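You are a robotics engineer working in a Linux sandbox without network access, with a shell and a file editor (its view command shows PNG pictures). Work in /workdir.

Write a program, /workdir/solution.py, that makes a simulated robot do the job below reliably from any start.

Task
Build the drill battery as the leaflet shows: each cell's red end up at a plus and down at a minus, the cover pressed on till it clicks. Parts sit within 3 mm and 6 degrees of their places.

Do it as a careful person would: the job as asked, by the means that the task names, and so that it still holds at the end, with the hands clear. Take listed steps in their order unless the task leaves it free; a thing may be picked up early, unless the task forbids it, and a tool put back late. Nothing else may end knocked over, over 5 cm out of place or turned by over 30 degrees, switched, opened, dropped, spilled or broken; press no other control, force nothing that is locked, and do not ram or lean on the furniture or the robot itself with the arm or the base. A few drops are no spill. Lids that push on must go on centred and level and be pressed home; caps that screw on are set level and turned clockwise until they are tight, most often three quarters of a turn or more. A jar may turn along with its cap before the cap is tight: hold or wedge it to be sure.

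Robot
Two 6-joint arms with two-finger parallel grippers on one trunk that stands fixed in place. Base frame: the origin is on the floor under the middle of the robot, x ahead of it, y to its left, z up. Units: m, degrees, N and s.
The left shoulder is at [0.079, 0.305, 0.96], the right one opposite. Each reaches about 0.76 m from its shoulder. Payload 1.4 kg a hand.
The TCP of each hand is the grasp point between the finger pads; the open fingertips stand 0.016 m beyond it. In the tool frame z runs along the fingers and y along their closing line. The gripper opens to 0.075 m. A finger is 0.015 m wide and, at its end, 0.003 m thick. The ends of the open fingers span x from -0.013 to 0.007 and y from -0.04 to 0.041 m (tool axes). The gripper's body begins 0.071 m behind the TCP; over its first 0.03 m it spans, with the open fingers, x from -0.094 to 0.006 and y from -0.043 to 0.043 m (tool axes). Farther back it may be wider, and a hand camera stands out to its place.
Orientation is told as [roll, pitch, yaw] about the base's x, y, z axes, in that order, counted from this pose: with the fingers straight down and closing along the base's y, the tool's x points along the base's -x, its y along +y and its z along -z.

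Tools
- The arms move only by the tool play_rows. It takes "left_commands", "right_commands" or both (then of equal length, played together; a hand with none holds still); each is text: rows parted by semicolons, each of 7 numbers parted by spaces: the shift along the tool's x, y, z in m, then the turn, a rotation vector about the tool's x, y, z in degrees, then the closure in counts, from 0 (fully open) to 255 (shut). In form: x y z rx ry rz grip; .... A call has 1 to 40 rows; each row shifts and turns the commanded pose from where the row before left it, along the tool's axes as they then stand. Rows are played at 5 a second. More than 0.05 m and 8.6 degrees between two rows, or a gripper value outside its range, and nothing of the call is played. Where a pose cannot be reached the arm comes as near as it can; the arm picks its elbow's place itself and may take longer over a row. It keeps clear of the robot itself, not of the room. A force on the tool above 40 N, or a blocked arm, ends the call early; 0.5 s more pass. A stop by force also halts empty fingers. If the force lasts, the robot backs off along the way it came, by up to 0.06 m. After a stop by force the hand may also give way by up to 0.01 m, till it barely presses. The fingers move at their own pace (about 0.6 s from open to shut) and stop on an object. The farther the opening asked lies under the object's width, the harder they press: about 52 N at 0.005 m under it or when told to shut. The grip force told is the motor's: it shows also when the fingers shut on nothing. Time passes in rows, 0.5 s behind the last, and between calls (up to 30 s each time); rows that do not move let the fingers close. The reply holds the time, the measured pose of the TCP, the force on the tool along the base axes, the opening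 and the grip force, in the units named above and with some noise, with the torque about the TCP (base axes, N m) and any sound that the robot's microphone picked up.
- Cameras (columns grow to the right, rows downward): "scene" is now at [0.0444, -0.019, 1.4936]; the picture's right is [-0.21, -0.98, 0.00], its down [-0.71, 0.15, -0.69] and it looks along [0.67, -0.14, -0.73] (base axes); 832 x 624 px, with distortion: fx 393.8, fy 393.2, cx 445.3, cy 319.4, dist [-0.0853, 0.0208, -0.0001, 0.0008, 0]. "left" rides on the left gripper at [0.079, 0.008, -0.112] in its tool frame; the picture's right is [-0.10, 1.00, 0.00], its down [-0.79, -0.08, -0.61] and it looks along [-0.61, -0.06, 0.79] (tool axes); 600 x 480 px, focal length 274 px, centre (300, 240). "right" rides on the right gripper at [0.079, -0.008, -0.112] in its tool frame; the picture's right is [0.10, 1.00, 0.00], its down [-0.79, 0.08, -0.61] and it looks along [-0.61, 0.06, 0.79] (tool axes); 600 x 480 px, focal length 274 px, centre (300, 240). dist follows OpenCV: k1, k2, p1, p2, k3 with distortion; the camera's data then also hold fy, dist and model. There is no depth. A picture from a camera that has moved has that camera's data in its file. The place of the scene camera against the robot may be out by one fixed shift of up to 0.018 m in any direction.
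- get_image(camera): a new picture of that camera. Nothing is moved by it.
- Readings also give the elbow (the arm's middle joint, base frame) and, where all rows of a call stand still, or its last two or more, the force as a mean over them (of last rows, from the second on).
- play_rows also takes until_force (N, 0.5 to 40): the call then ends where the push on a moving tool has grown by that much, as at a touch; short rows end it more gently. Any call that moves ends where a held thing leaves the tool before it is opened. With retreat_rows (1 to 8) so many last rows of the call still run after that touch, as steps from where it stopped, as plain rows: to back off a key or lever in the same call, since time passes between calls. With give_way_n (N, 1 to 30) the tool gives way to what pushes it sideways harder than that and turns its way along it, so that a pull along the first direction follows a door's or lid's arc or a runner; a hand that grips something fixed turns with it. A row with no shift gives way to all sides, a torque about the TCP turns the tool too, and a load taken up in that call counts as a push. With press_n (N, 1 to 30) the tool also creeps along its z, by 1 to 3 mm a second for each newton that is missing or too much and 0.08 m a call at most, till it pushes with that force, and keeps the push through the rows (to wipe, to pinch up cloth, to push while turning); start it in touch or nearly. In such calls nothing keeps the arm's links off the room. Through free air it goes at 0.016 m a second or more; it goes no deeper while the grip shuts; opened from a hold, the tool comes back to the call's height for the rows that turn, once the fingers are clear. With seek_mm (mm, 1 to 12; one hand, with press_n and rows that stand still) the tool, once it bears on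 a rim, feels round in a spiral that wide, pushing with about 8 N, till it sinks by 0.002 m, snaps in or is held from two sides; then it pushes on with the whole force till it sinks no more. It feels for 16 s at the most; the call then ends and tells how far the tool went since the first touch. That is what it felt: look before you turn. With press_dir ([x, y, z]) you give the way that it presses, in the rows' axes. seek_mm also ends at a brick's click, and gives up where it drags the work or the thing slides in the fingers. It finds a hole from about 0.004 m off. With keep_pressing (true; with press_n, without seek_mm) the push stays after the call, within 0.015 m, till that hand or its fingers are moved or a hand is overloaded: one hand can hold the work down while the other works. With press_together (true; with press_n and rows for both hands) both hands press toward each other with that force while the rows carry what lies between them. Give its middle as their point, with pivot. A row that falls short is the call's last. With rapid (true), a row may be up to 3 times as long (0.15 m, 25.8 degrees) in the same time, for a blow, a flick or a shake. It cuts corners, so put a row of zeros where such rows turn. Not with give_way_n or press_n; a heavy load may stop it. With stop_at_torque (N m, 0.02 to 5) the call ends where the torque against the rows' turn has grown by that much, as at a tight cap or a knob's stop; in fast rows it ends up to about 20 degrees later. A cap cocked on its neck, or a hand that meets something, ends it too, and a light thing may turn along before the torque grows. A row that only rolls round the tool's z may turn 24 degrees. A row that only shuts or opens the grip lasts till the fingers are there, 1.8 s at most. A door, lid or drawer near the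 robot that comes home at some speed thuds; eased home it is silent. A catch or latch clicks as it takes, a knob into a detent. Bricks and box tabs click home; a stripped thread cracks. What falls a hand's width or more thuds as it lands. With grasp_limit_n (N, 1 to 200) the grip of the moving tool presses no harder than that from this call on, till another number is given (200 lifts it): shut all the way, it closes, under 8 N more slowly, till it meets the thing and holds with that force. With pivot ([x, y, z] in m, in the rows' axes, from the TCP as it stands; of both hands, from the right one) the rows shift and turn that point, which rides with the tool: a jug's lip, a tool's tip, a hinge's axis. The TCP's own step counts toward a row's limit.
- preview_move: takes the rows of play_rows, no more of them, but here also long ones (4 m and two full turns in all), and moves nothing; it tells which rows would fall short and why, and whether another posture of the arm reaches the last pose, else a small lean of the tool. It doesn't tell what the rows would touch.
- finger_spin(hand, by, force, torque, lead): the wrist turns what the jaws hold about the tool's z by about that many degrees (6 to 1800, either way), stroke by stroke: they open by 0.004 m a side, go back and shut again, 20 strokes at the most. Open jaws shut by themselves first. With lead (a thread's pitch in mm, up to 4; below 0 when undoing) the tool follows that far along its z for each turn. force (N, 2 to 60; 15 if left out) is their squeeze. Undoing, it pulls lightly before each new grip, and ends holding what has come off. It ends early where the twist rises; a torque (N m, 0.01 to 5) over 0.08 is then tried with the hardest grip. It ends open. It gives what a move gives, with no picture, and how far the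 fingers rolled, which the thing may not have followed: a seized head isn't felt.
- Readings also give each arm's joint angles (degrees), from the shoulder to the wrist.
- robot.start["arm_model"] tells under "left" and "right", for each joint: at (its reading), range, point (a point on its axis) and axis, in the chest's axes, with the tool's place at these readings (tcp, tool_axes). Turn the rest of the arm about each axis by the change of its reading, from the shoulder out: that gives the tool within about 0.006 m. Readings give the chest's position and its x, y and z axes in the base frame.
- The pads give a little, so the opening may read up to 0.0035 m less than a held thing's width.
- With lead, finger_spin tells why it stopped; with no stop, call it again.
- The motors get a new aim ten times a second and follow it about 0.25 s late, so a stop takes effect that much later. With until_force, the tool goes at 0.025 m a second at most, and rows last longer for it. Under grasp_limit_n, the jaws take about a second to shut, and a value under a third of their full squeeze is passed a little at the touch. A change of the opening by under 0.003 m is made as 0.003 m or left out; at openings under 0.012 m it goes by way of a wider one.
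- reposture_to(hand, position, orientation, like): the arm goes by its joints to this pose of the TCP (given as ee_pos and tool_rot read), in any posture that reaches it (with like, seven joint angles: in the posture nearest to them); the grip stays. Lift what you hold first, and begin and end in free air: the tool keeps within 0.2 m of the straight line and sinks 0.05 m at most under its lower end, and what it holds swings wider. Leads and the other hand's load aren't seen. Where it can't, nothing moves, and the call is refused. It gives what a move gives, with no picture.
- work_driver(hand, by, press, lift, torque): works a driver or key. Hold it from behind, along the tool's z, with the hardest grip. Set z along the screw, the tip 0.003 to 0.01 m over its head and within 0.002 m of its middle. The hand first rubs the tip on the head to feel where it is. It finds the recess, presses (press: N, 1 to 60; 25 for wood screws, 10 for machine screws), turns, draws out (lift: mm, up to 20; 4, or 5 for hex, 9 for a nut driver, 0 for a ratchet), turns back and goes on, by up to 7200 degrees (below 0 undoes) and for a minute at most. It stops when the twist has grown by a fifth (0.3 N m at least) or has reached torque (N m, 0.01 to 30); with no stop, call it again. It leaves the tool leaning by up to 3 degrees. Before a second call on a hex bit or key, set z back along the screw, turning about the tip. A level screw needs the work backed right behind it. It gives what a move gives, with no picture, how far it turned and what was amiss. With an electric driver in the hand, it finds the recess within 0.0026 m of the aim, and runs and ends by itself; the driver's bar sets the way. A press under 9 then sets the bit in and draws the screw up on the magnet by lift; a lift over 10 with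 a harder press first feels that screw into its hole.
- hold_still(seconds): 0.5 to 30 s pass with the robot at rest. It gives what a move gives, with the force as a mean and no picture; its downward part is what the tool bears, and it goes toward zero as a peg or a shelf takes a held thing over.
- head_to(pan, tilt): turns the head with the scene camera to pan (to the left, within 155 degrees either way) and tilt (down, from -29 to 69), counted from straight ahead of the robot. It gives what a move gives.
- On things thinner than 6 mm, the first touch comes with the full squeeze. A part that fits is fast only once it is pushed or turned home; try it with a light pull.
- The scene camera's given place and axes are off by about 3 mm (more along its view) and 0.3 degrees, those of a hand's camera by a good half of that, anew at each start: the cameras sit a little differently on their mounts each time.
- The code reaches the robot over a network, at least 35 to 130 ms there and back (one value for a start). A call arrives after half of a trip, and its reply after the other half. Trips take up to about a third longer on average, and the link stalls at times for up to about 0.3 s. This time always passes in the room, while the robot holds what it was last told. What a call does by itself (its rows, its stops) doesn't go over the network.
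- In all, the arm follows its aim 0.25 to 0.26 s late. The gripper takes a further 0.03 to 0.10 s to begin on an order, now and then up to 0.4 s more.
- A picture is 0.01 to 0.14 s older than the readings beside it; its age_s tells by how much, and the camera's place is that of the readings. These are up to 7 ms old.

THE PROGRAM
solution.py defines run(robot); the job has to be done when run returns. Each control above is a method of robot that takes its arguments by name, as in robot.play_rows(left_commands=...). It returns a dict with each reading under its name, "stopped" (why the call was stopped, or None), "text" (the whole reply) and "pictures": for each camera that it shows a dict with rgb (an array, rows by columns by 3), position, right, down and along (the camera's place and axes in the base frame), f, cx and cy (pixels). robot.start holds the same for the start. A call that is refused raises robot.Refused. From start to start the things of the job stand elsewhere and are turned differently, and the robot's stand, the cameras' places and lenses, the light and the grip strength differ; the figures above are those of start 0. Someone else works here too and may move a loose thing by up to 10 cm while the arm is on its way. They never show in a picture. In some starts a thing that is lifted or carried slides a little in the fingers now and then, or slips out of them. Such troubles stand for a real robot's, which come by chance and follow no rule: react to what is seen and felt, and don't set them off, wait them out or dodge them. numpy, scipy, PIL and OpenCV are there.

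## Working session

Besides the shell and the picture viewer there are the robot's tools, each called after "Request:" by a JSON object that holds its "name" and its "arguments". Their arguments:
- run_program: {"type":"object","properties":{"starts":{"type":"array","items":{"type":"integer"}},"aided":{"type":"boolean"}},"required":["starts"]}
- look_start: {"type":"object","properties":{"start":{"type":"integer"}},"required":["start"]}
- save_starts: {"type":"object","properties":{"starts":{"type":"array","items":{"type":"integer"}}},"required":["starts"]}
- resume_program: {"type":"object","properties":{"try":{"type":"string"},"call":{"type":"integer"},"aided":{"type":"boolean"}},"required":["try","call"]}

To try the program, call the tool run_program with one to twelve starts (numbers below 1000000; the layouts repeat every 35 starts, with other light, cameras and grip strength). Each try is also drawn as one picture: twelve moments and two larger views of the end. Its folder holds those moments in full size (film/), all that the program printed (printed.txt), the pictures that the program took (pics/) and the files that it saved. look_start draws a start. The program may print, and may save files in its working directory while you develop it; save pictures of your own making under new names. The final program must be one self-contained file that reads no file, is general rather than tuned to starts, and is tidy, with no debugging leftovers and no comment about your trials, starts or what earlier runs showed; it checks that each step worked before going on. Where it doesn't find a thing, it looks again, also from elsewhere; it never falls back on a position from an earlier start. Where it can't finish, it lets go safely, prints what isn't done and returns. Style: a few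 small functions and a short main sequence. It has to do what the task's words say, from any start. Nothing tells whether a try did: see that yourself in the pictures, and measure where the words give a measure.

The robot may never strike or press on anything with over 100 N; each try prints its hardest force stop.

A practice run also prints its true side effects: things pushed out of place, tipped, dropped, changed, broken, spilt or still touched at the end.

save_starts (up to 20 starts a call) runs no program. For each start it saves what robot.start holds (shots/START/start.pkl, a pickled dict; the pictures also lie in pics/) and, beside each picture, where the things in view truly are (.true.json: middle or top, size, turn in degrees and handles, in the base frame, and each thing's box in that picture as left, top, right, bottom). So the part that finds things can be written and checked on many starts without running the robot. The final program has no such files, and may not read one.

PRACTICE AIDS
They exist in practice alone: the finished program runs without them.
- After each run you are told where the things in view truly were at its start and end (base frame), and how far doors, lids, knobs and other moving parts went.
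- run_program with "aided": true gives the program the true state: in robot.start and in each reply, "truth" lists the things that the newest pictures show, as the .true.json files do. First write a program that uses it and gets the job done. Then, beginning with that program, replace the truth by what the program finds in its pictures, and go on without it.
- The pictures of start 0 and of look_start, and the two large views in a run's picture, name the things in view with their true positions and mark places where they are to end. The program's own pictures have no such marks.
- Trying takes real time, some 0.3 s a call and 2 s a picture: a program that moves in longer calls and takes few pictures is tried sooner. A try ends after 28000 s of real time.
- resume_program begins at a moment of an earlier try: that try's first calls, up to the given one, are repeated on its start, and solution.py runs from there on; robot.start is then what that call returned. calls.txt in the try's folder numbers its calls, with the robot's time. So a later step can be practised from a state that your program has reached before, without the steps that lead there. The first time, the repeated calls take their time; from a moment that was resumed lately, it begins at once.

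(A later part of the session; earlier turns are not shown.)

View /workdir/v/a.png

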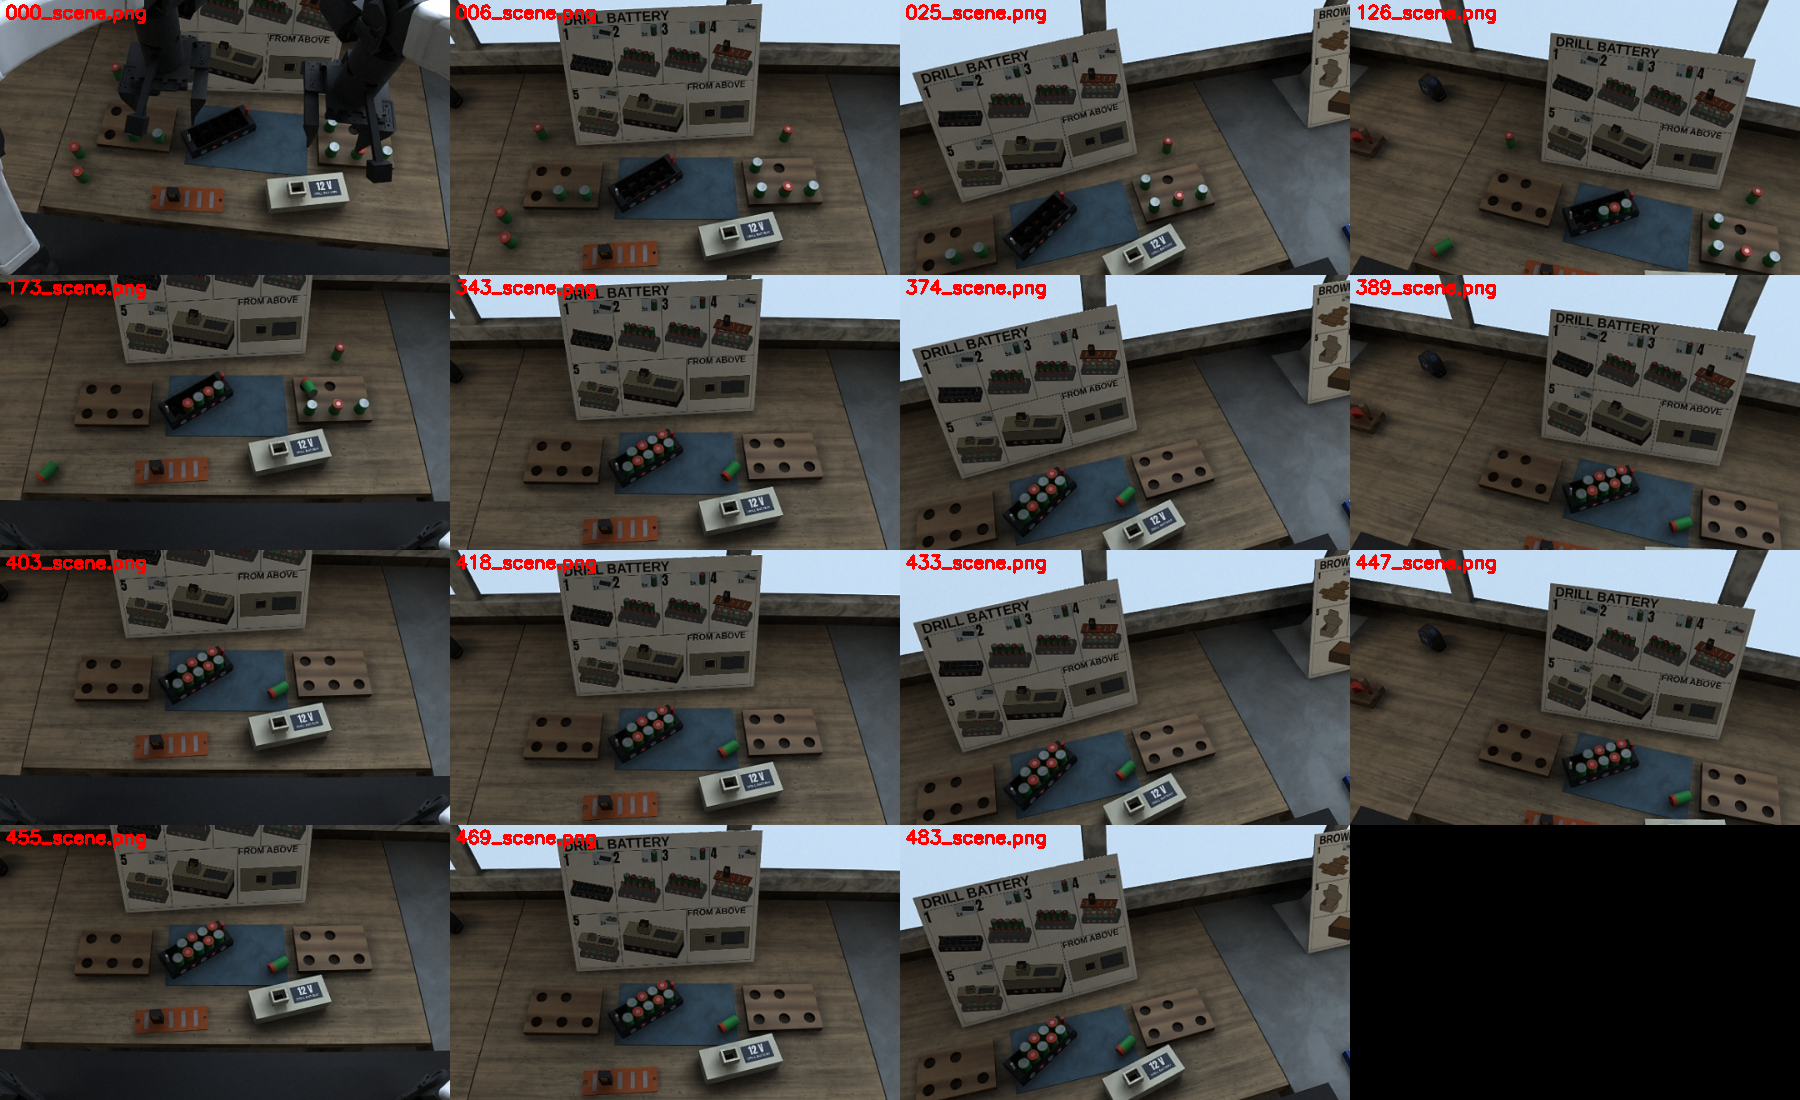

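```bash
cd /workdir && cat > t81.py <<'E'
import sys,cv2,numpy as np,glob,os
d=sys.argv[1];a,b=int(sys.argv[2]),int(sys.argv[3]);out=sys.argv[4] if len(sys.argv)>4 else 'a'
ims=[]
for f in sorted(glob.glob(d+'/pics/*.png')):
    n=int(os.path.basename(f)[:3])
    if not a<=n<=b: continue
    im=cv2.imread(f);im=im[150:480,210:640] if 'scene' in f else im[::-1,::-1]
    im=cv2.resize(im,(320,256))
    cv2.putText(im,os.path.basename(f),(5,18),0,0.6,(0,0,255),2);ims.append(im)
print(len(ims))
while len(ims)%6:ims.append(ims[0]*0)
cv2.imwrite('v/%s.png'%out,np.vstack([np.hstack(ims[i:i+6]) for i in range(0,len(ims),6)]))
E
python t81.py runs/035_start260 325 402; cat parts/g_job.py
```

```text
20
# ---------------------------------------------------------------- the job

# How a part goes in: from where the case is looked at (away from the camera, above the seat), the edges to be passed
# (height above the seat, play), how much each of the six ways to miss counts, and how much nearer than it is it seems.
Fitting = namedtuple("Fitting", "lookouts edges weights nearer")
CELL_FITTING = Fitting([(0, 0.07)], [(0.043, 2.0), (0.0258, 0.8)], (1000, 1000, 250, 25, 25, 2), 0.0016)
FITTINGS = {
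    BOARD.name: Fitting([(0.02, 0.05)], [(0.009, 0.8)], (1000, 1000, 250, 20, 40, 68), 0),
    COVER.name: Fitting([(0.035, 0.095), (0, 0.085)], [(0.0394, 0.9), (0.0264, 1.5), (0.008, 0.8)],
                        (800, 800, 250, 30, 40, 55), 0),
}
HOVER, PASSED, SINK = 0.005, 0.006, 0.01
GRASP_WEIGHTS = np.diag([500, 700, 500, 25, 25, 25])
HEAD_POSES = [(0, 56), (-15, 52), (15, 52), (0, 64)]
OVER_CASE = box((-85, 85), (-38, 38), (0, 100))

BOARD_SEAT, COVER_SEAT = shift(z=FLOOR + CELL_LENGTH), shift(z=LEDGE)
STEPS = [(PLUS_CELL if plus else MINUS_CELL, shift(x / 1000, y / 1000, FLOOR)) for x, y, plus in ROWS[0] + ROWS[1]]
STEPS += [(BOARD, BOARD_SEAT), (COVER, COVER_SEAT)]


def way_in(kind, seat):
    """The lowest pose to which the hand takes a part, and the lookout from which it comes down to it."""
    ((away, above), *_), edges, *_ = FITTINGS.get(kind.name, CELL_FITTING)
    lowest = edges[-1][0] - SINK
    return seat @ shift(z=lowest), (away, above - lowest)


class Job:
    def __init__(self, robot):
        self.robot = robot
        self.arms = [Arm(robot, side) for side in ("left", "right")]
        self.case, self.board, self.cover = Thing(CASE), Thing(BOARD), Thing(COVER)
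        self.things, self.viewpoints, self.head_poses = [], [], cycle(HEAD_POSES)

    def solids(self, *left_out):
        return sum((thing.hull(thing.pose) for thing in self.things if thing not in left_out), [PLATFORM])

    def loose(self, *kinds):
        return [thing for thing in self.things if thing.kind in kinds]

    def busy(self):
        return [arm for arm in self.arms if arm.load]

    def missing(self, things):
        """The kinds of the parts that are neither among the things, nor in a hand, nor fitted."""
        kinds = [thing.kind for thing in things + [arm.load for arm in self.busy()]]
        kinds += [kind for kind, _ in self.case.parts]
        cells = list(CELLS) * (10 - sum(kind in CELLS for kind in kinds))
        return cells + [kind for kind in (CASE, BOARD, COVER) if kind not in kinds]

    # ------------------------------------------------------------ moving

    def route(self, arm, goal):
        """A swing to joint angles that clears everything, and the least gap on it.

        It arches as high as it takes; if that is not enough, it turns aside late or early.
        """
        count = int(np.abs((goal - arm.q) * [1.5, 1.5, 1.5, 1, 1, 1]).max() / 5) + 3
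        share, routes = (1 - np.cos(np.linspace(0, np.pi, count + 1)[1:, None])) / 2, []
        for aside, arch in product((share, share ** 3, 1 - (1 - share) ** 3), (0, 3, 6, 10, 15, 22, 30)):
            path = arm.q + np.where([1, 0, 0, 0, 1, 1], aside, share) * (goal - arm.q)
            path = (path - arch * np.sin(np.pi * share) ** 0.6 * [0, 1, 0, -0.7, 0, 0]).clip(LOWEST - 2, HIGHEST + 2)
            gaps = clearance(arm.tool(np.vstack([arm.q, path])), arm.next_width(), self.solids(), arm.cargo())
            routes.append((path, gaps[1:].min()))
            if gaps.min() > min(0.02, gaps[0] - 0.002, gaps[-1] - 0.002):
                break
        note("travel", arm.side, "arch", arch, "tries", len(routes), "gap %.3f" % max(r[1] for r in routes), goal.round())  #DBG
        return max(routes, key=lambda route: route[1])

    def park(self, arms):
        for arm in arms:
            if not arm.parked():
                arm.follow(self.route(arm, PARKED)[0])

    def go(self, arm, goal):
        """Swings an arm to a pose, with the other one out of its way."""
        self.park([other for other in self.arms if other is not arm])
        if arm.parked():
            arm.anchor()
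        path, gap = self.route(arm, arm.joints(goal))
        if gap < -0.002 or norm((arm.tool(path[-1]) - goal)[:3, 3]) > 0.02:
            arm.shunned.append(path[-1])
            raise Setback("the %s arm has no clear way" % arm.side)
        arm.follow(path)

    # ------------------------------------------------------------ looking

    def survey(self):
        """Charts the bench with the head, from one side after another till no part is missing."""
        self.park(self.arms)
        taken = [kind for kind, _ in self.case.parts] + [arm.load.kind for arm in self.busy()]
        parts, charts = [part for part in (self.case, self.board, self.cover) if part.kind not in taken], []
        for pan, tilt in islice(self.head_poses, len(HEAD_POSES)):
            self.robot.head_to(pan=pan, tilt=tilt)
            view = View(self.robot.get_image(camera="scene")["pictures"]["scene"])
            for arm in self.arms:
                view = view.without(arm.tool(), arm.cargo())
            charts.append(chart(view, parts))
            note("survey", len(self.missing(charts[-1])), [(t.kind.name[-6:], (t.pose[:2, 3] * 1000).round().tolist()) for t in charts[-1]])  #DBG
            if not self.missing(charts[-1]):
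                break
        self.things = min(charts, key=lambda things: len(self.missing(things)))
        if self.case.pose is None:
            raise Setback("the case is not found")
        if self.case in parts and self.case not in self.things:
            self.things.append(self.case)

    def sight(self, arm, view, thing, span=24):
        """Finds a thing that is not held in the hand's picture, renews its pose, and learns from it.

        It is looked for within span pixels; with no span, a larger part is taken to be where it just was.
        """
        round_, prior = thing.kind in CELLS, inv(view.pose) @ thing.pose
        clear = view.without(arm.tool(), fingers(arm.width) + [PALM] + arm.cargo())
        if round_:
            fit = find_cell(clear, thing, span, placed(self.case.shape(), inv(view.pose) @ self.case.pose))
        else:
            fit = find_part(clear, thing, span) if span else track_part(clear, thing)
        keep("sight", thing, arm, np.packbits(clear.free), fit, fit, prior)  #DBG
        note("sight", thing.kind.name[-6:], "%.2f" % fit.score, mm(inv(prior) @ fit.pose))  #DBG
        if fit.score < (0.3 if span else 0.2):
            raise Setback("the %s is not where it was" % thing.kind.name)
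        standing = upright(thing.pose) and (upright(inv(prior) @ fit.pose) or not round_)
        if apart(view.pose @ fit.pose, thing.pose) > 0.035 and len(arm.sightings) > 1:
            thing.charted = None
        elif standing and thing.pose[2, 3] < BENCH + 0.015:
            known, across = (thing.pose, 1) if thing.charted is None else (thing.charted, 0.005)
            spread = [across, across] + ([0.004, 0.05, 0.05, 9] if round_ else [0.001, 0.015, 0.015, 8 * across])
            height = BENCH + (0.003 if thing is self.case else 0.002 * round_)
            arm.sightings.append((arm.q, fit.pose, level(known, height), spread))
            arm.calibrate()
            view.pose = arm.tool() @ arm.eye()
        thing.pose = plumbed(view.pose @ fit.pose) if round_ else view.pose @ fit.pose

    def in_hand(self, arm, view, give=0.0004):
        """Finds the held thing in the hand's picture; returns its pose in the camera's frame."""
        thing, prior = arm.load, inv(arm.eye()) @ arm.held
        others = [] if thing is self.case else placed(self.case.shape(), inv(view.pose) @ self.case.pose)
        if thing.kind in CELLS:
            fit = find_held_cell(view, thing, prior, give, others)
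        else:
            view = view.without(arm.tool(), fingers(arm.width) + [PALM])
            rough = match(view, thing.shape(), [prior], 20, 3)[0]
            fit = refine(view, thing.shape(), rough.pose, prior, (0.02, 0.02, 0.02, 0.1, 0.1, 0.1), others)
        keep("held", thing, arm, np.packbits(view.free), fit, fit, prior)  #DBG
        note("held", thing.kind.name[-6:], "%.2f" % fit.score, mm(inv(prior) @ fit.pose))  #DBG
        if fit.score < 0.15:
            raise Setback("the %s is not seen in the hand" % thing.kind.name)
        arm.held = arm.eye() @ fit.pose
        return fit.pose

    def take_aim(self, arm, span=0):
        """Finds the held part and the case in one picture."""
        view = arm.look()
        found = self.in_hand(arm, view)
        if arm.load.kind in CELLS:
            arm.centrings.append(found @ [0, 0, 0.038, 1])
        self.sight(arm, view, self.case, span)
        arm.held = arm.eye() @ found

    def look_over(self, thing, arms):
        """Takes a picture of a thing from above and from a new side, if one of the arms gets there.

        Returns a list that holds that arm and its view.
        """
        attitudes = turn("z", SPINS)[:, None] @ turn("y", -TILTS) @ DOWN
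        tools = shift(*thing.pose[:2, 3], BENCH + 0.03) @ attitudes @ shift(z=-0.105)
        lenses = (tools @ shift(*LENS))[..., :3, 3]
        worn = sum(1.5 * np.exp(-(norm(lenses - lens, axis=-1) / 0.07) ** 2) for lens in self.viewpoints)
        cost = np.array([stance_cost(arm, tools, (0, 0.02), WIDEST, self.solids()) + (TILTS / 35) ** 2 + worn
                         for arm in arms])
        if not np.isfinite(cost).any():
            return []
        n, spin, tilt = np.unravel_index(cost.argmin(), cost.shape)
        arms[n].set_opening(WIDEST)
        self.go(arms[n], tools[spin, tilt])
        self.viewpoints.append(lenses[spin, tilt])
        return [(arms[n], arms[n].look())]

    def get_bearings(self):
        """Learns afresh how far the arms' readings are off, from a look with each hand at the case and one more part.

        That holds only if the head finds the parts still where it had charted them.
        """
        parts = self.loose(CASE, BOARD, COVER)
        charted = [part.pose if part.charted is None else part.charted for part in parts]
        for arm in self.arms:
            arm.errors, arm.sightings, self.viewpoints = np.zeros(12), [], []
            nearest = sorted(self.loose(BOARD, COVER), key=lambda part: apart(part.pose, arm.tool(PARKED)))
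            for thing in nearest[:1] + [self.case]:
                for _, view in self.look_over(thing, [arm]):
                    self.sight(arm, view, thing, span=60)
            note("errors", arm.side, arm.errors * np.repeat([1, 1000], 6))  #DBG
        self.viewpoints = []
        self.survey()
        if any(apart(part.pose, before) > 0.015 for part, before in zip(parts, charted)):
            raise Setback("a part has been moved")

    def inspect(self, arm, view, kind, seat):
        """Enters a part as fitted if the picture shows it in its seat, rather than absent, too high or upside down."""
        before = self.case.shape()
        self.case.parts.append((kind, seat))
        with suppress(Setback):
            self.sight(arm, view, self.case, 18)
        clear, case = view.without(arm.tool(), fingers(arm.width) + [PALM]), inv(view.pose) @ self.case.pose
        points = carry(seat, corners([rod(0, 0, (30, 43), 22)] if kind in CELLS else kind.hull))
        shapes = [before + placed(kind.shape, seat @ T) for T in (shift(), shift(z=0.012), FLIP)] + [before]
        scores = [likeness(clear, shape, case, points) for shape in shapes]
        note("inspect", kind.name[-6:], np.round(scores, 2))  #DBG
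        seated = scores[0] > max(max(scores[1:]) - 0.05, 0.6)
        if not seated:
            self.case.parts.pop()
        return seated

    def admit(self, arm, view, guess):
        """Enters a guessed thing as loose, if the picture shows it and it is not yet known."""
        with suppress(Setback):
            self.sight(arm, view, guess, span=18 if guess.kind in CELLS else 30)
            known = [thing.pose for thing in self.loose(*CELLS)] + [self.case.pose @ T for _, T in self.case.parts]
            gaps = [norm((T @ CENTRE)[:3, 3] - guess.middle()) for T in known]
            note("admit", guess.kind.name, mm(guess.pose), min(gaps, default=1))  #DBG
            if guess.kind in self.missing(self.things) and min(gaps, default=1) > 0.018:
                self.things.append(guess)

    def search(self, kind, seat):
        """Looks with a hand for a part that the head has missed: at its seat, and on and round the larger parts."""
        for part in [self.case] + self.loose(COVER, BOARD) * (kind in CELLS):
            if self.busy() or kind not in self.missing(self.things):
                return
            for arm, view in self.look_over(part, self.arms):
                with suppress(Setback):
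                    self.sight(arm, view, part, span=40)
                if part is self.case and kind is not COVER and self.inspect(arm, view, kind, seat):
                    return
                if kind not in CELLS:
                    guess = self.board if kind is BOARD else self.cover
                    guess.pose = self.case.pose @ seat
                    return self.admit(arm, view, guess)
                bare = view.without(self.case.pose, [carry(T, corners(PLUS_CELL.hull)) for _, T in self.case.parts])
                places = [shift(*view.on_level(uv, BENCH + 0.04)) @ inv(CENTRE) for uv in green_blots(bare, 40)]
                for place in sorted(places, key=lambda place: apart(place, part.pose)):
                    if apart(place, part.pose) < 0.14:
                        self.admit(arm, view, Thing(kind, place))

    # ------------------------------------------------------------ handling

    def approach(self, thing, plan):
        """Brings the open hand down towards a thing, looking twice; tells whether it lies as the plan assumed."""
        def as_planned():
            return lean_of(inv(plan.start) @ thing.pose) < 12 and apart(plan.start, thing.pose) < 0.02

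        arm = plan.arm
        note("== take", thing.kind.name, arm.side, "cost %.1f" % plan.cost, plan.grip.width, "tilt %.0f" % (180 - lean_of(plan.grasp)), mm(plan.start), mm(plan.goal))  #DBG
        if thing.kind in CELLS:
            thing.pose = plan.start
        arm.set_opening(plan.grip.opening)
        self.go(arm, backed(thing.pose @ plan.grasp, *ABOVE))
        self.sight(arm, arm.look(), thing, span=40)
        if as_planned():
            arm.glide(backed(thing.pose @ plan.grasp, 0, 0.028))
            try:
                self.sight(arm, arm.look(), thing)
            except Setback:
                if upright(plan.start):  # from close by, a fallen cell may be hidden or seen end on
                    raise
        return as_planned()

    def take(self, thing, plan):
        """Grips a thing that the hand has approached, and lifts it."""
        arm, goal = plan.arm, thing.pose @ plan.grasp
        arm.glide(goal, 0.008)
        note("reach", mm(inv(goal) @ arm.tool()))  #DBG
        short = (arm.tool() - goal)[2, 3]
        if short > 0.009:
            raise Setback("the fingers do not get down to the %s" % thing.kind.name)
        if short < 0.005:
            arm.settle(goal, np.eye(4), GRASP_WEIGHTS, 1.5)
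        held = inv(arm.tool()) @ thing.pose
        note("grasp", mm(inv(plan.grasp) @ inv(held)))  #DBG
        arm.grip(0)
        note("width", arm.width)  #DBG
        thing.charted = None
        if abs(arm.width - plan.grip.width) > 0.004:
            arm.grip(plan.grip.opening)
            raise Setback("the fingers missed the %s" % thing.kind.name)
        arm.load, arm.held = thing, held
        self.things.remove(thing)
        arm.rise(LIFT)
        self.in_hand(arm, arm.look(), give=0.01)

    def best_goal(self, arm, goals, lookout):
        """The goal, however a cell is spun, that the arm reaches best with its load; or None."""
        goals = spun(arm.load.kind, goals)
        cost = stance_cost(arm, goals @ inv(arm.held), lookout, arm.width + 0.01, self.solids(), slack=2)
        return goals[cost.argmin()] if np.isfinite(cost).any() else None

    def release(self, arm):
        arm.load.pose, arm.load = arm.tool() @ arm.held, None
        arm.grip(arm.width + 0.011)
        arm.rise(0.04)

    def set_down(self, arm, goal):
        self.go(arm, shift(z=LIFT) @ goal @ inv(arm.held))
        with suppress(Setback):
            self.in_hand(arm, arm.look())
        arm.glide(shift(z=0.012) @ goal @ inv(arm.held))
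        arm.settle(shift(z=0.012) @ goal, arm.held, 0.7 * GRASP_WEIGHTS, 1.5)
        arm.glide(shift(z=-0.007) @ goal @ inv(arm.held), 0.004, free=False)
        note("set down", mm(inv(goal) @ arm.tool() @ arm.held))  #DBG
        self.things.append(arm.load)
        self.release(arm)

    def line_up(self, arm, crossing, weights, play):
        """Brings the held part to where a dip will carry it through the crossing, a pose in the case's frame."""
        arc, up = arm.arc()[0], np.eye(6)[2]
        hover = crossing @ untwist(HOVER * arc)
        weights = np.diag(weights) @ (np.eye(6) - np.outer(arc - up, up))
        if abs((self.case.pose @ hover - arm.tool() @ arm.held)[2, 3]) > 0.004:
            arm.glide(self.case.pose @ hover @ inv(arm.held), 0.008, free=False)
        for look in range(3):
            self.take_aim(arm)
            note("aim", mm(inv(self.case.pose @ hover) @ arm.tool() @ arm.held))  #DBG
            if not arm.settle(self.case.pose @ hover, arm.held, weights, play * (1 + 0.3 * look)):
                break
        if norm(weights @ twist(inv(self.case.pose @ hover) @ arm.tool() @ arm.held)) > play + 2.5:
            raise Setback("the %s cannot be lined up" % arm.load.kind.name)

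    def lower(self, arm, seat):
        """Lowers the held part past one edge after another; where it catches, feels for the way in."""
        def place(away, above):
            return seat @ shift(z=above) @ backed(inv(arm.held), away, 0) @ arm.held

        def where():
            return inv(self.case.pose @ seat) @ arm.tool() @ arm.held

        def past(edge):
            return where()[2, 3] < max(edge - PASSED, edge / 2)

        lookouts, edges, weights, nearer = FITTINGS.get(arm.load.kind.name, CELL_FITTING)
        for lookout, span in zip(lookouts, (24, 0)):
            self.go(arm, self.case.pose @ place(*lookout) @ inv(arm.held))
            self.take_aim(arm, span)
        for edge, play in edges:
            if not past(edge):
                self.line_up(arm, place(-nearer, edge), weights, play)
                keep("hover", edge, arm, seat, self.case.pose, -nearer, 0)  #DBG
                arm.dip(where()[2, 3] - edge + 0.002)
                arm.rise(edge - SINK - where()[2, 3], 0.004)
                note("edge", edge, "OK" if past(edge) else "BLOCKED", mm(where()), arm.reply[arm.side + "_contact_force"])  #DBG
            if not past(edge) and norm(where()[:2, 3]) < 0.005:
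                arm.feel()
                note("felt", mm(where()))  #DBG
            if not past(edge) or norm(where()[:2, 3]) > 0.012:
                note("STUCK", mm(where()))  #DBG
                raise Setback("the %s does not go in" % arm.load.kind.name)

    def press_home(self, arm):
        """Bears down on the held cover, harder each time and then also towards either end, till it clicks."""
        for force, along in [(16, 0), (24, 0), *product((31, 34), (0, 0.02, -0.02))]:
            with suppress(Setback):
                arm.push(carry(arm.held, [(along, 0, 0.02)])[0], force)
            note("push", force, mm(inv(self.case.pose @ COVER_SEAT) @ arm.tool() @ arm.held), arm.reply[arm.side + "_contact_force"], arm.reply[arm.side + "_wrist_torque"])  #DBG
            if "snap" in arm.heard or "click" in arm.heard:
                return
        raise Setback("the cover does not click")

    def stands(self, thing):
        """Poses in which a part would stand firmly and clear of the others: on the mat, a long one also before it."""
        mat, solids = self.loose(MAT)[0].pose, self.solids(thing)
        if thing.kind in CELLS:
            spots, room = mat @ poses_at(np.arange(-2, 3) * 0.028, np.arange(-4, 5) * 0.027, [0]), 0.024
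        elif thing is self.case:
            spots, room = mat @ poses_at((-0.04, -0.018, 0.005), np.arange(-2, 3) * 0.03, SPINS), 0.003
            spots = spots[self.on_mat(spots)]
        else:
            spots, room = mat @ poses_at((-0.13, -0.08, 0), np.arange(-3, 4) * 0.06, SPINS[::2]), 0.015
        points = carry(spots, lattice(thing.kind.hull[0]))
        return spots[np.min([distance(points, solid) for solid in solids], (0, 2)) > room] @ shift(z=0.003)

    def on_mat(self, poses):
        feet = carry(inv(self.loose(MAT)[0].pose) @ poses, list(product((-0.055, 0.055), (-0.015, 0.015), [0])))
        return (np.abs(feet[..., :2]) < (0.075, 0.13)).all((-1, -2))

    def put_aside(self, arm):
        """Stands a held part where the arm gets to best, or else puts it where it was taken from."""
        goal = self.best_goal(arm, self.stands(arm.load), ABOVE)
        self.set_down(arm, arm.load.pose if goal is None else goal)

    def choose(self, kind, goal, lookout):
        """The part to fetch next, and the first leg of its way.

        A cell that has fallen on the case comes first, then one that stands the right way up, then one that lies.
        """
        def rank(thing):
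            outside = distance(carry(inv(self.case.pose), [thing.middle()])[0], OVER_CASE) > 0
            return outside, round(lean_of(thing.pose) / 90)

        def cost(thing):
            return plan_transfers(self.arms, kind, thing.pose, [goal], lookout, self.solids(thing))[0].cost

        for cell in self.loose(*CELLS) * (kind in CELLS):
            cell.turn_to(kind)
            cell.pose = shift(z=max(0, BENCH + 0.011 - cell.middle()[2])) @ cell.pose
        if not self.loose(kind):
            raise Setback("no %s is found" % kind.name)
        first = min(map(rank, self.loose(kind)))
        thing = min([thing for thing in self.loose(kind) if rank(thing) == first], key=cost)
        return thing, plan_relay(self.arms, thing, goal, lookout, self.stands(thing), self.solids(thing))

    def fetch(self, kind, seat):
        """Picks up a part of the kind in a grip that takes it to the seat, by way of the mat if need be."""
        for _ in range(8):
            goal, lookout = way_in(kind, self.case.pose @ seat)
            thing, plan = self.choose(kind, goal, lookout)
            if not plan.arm:
                for arm, view in self.look_over(thing, self.arms):
                    self.sight(arm, view, thing, span=60)
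            elif self.approach(thing, plan):
                self.take(thing, plan)
                if norm((plan.goal - goal)[:3, 3]) < 0.001:
                    return plan.arm
                self.set_down(plan.arm, plan.goal)
        raise Setback("the %s cannot be fetched" % kind.name)

    # ------------------------------------------------------------ the steps

    def place_case(self):
        """Stands the case on the mat where the hands can best fit all the parts."""
        case = self.case
        for arm in self.busy():
            self.put_aside(arm)
        spots = np.vstack([[case.pose], self.stands(case)])
        moves = plan_transfers(self.arms, CASE, case.pose, spots, ABOVE, self.solids(case))
        cost = np.r_[1.5 * (not self.on_mat(case.pose)), 1 + 0.5 * costs(moves[1:])]
        for part in self.loose(BOARD, COVER):
            goals, lookout = way_in(part.kind, spots @ (BOARD_SEAT if part is self.board else COVER_SEAT))
            solids = self.solids(part, case, *self.loose(*CELLS))
            straight = costs(plan_transfers(self.arms, part.kind, part.pose, goals, lookout, solids))
            relayed = 2.5 + 1.5 * seating_costs(self.arms, part.kind, goals, lookout, solids)
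            cost += np.minimum(straight, relayed).clip(0, 20)
        places, index = np.unique(spots[:, :3, 3] + [0, 0, 0.02], axis=0, return_inverse=True)
        for cell in self.loose(*CELLS):
            plans = plan_transfers(self.arms, cell.kind, cell.pose, shift(*places.T), ABOVE, [])
            cost += 0.3 * costs(plans).clip(0, 5)[index.ravel()]
        if cost.argmin():
            plan = moves[cost.argmin()]
            if not self.approach(case, plan):
                raise Setback("the case does not stand as it was seen")
            self.take(case, plan)
            self.set_down(plan.arm, plan.goal)
            self.survey()

    def fit(self, step):
        """Fetches the part for one of the steps and seats it in the case."""
        kind, seat = STEPS[step]
        self.search(kind, seat)
        if len(self.case.parts) > step:
            return
        arm = self.busy()[0] if self.busy() else self.fetch(kind, seat)
        goal = self.best_goal(arm, *way_in(kind, self.case.pose @ seat))
        if goal is None:
            raise Setback("the %s cannot be brought to its place in this grip" % kind.name)
        seat = seat @ turn("z", yaw_of(inv(self.case.pose @ seat) @ goal))
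        arm.heard, self.case.charted = "", None
        self.lower(arm, seat)
        if kind is COVER:
            self.press_home(arm)
        self.release(arm)
        if not self.inspect(arm, arm.look(), kind, seat):
            raise Setback("the %s does not sit in its place" % kind.name)

    def recover(self, regrip):
        """Backs the hands off and charts the bench anew; with regrip, also puts down what they hold."""
        for arm in self.arms:
            if arm.load and arm.width < 0.002:
                arm.load.pose, arm.load = arm.tool() @ arm.held, None
            if not arm.parked():
                arm.shunned.append(arm.q)
                with suppress(self.robot.Refused):
                    arm.anchor()
                arm.rise(max(0, BENCH + 0.13 - arm.tool()[2, 3]))
        self.survey()
        for arm in self.busy() * regrip:
            self.put_aside(arm)

    def attempt(self, step, *arguments):
        """Carries out a step, and after a setback recovers and tries it again."""
        for count in range(10):
            try:
                if count:
                    self.recover(regrip=count % 2 == 0)
                if count in (4, 8):
                    self.get_bearings()
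                return step(*arguments)
            except (Setback, self.robot.Refused) as setback:
                note("SETBACK", setback)  #DBG
                trouble = setback
        raise Setback(trouble)

    def give_up(self, trouble):
        """Puts down what the hands hold, takes them away and tells what is left to do."""
        for _ in range(3):
            with suppress(Setback, self.robot.Refused):
                self.recover(regrip=True)
                self.park(self.arms)
                break
        left = Counter(kind.name for kind, _ in STEPS[len(self.case.parts):])
        print("Stopped because %s. Still to be fitted: %s." % (trouble, dict(left) or "nothing"))


def run(robot):
    job = Job(robot)
    try:
        job.attempt(job.survey)
        job.attempt(job.get_bearings)
        job.attempt(job.place_case)
        for step in range(len(STEPS)):
            job.attempt(job.fit, step)
        job.attempt(job.park, job.arms)
    except Setback as trouble:
        job.give_up(trouble)
```

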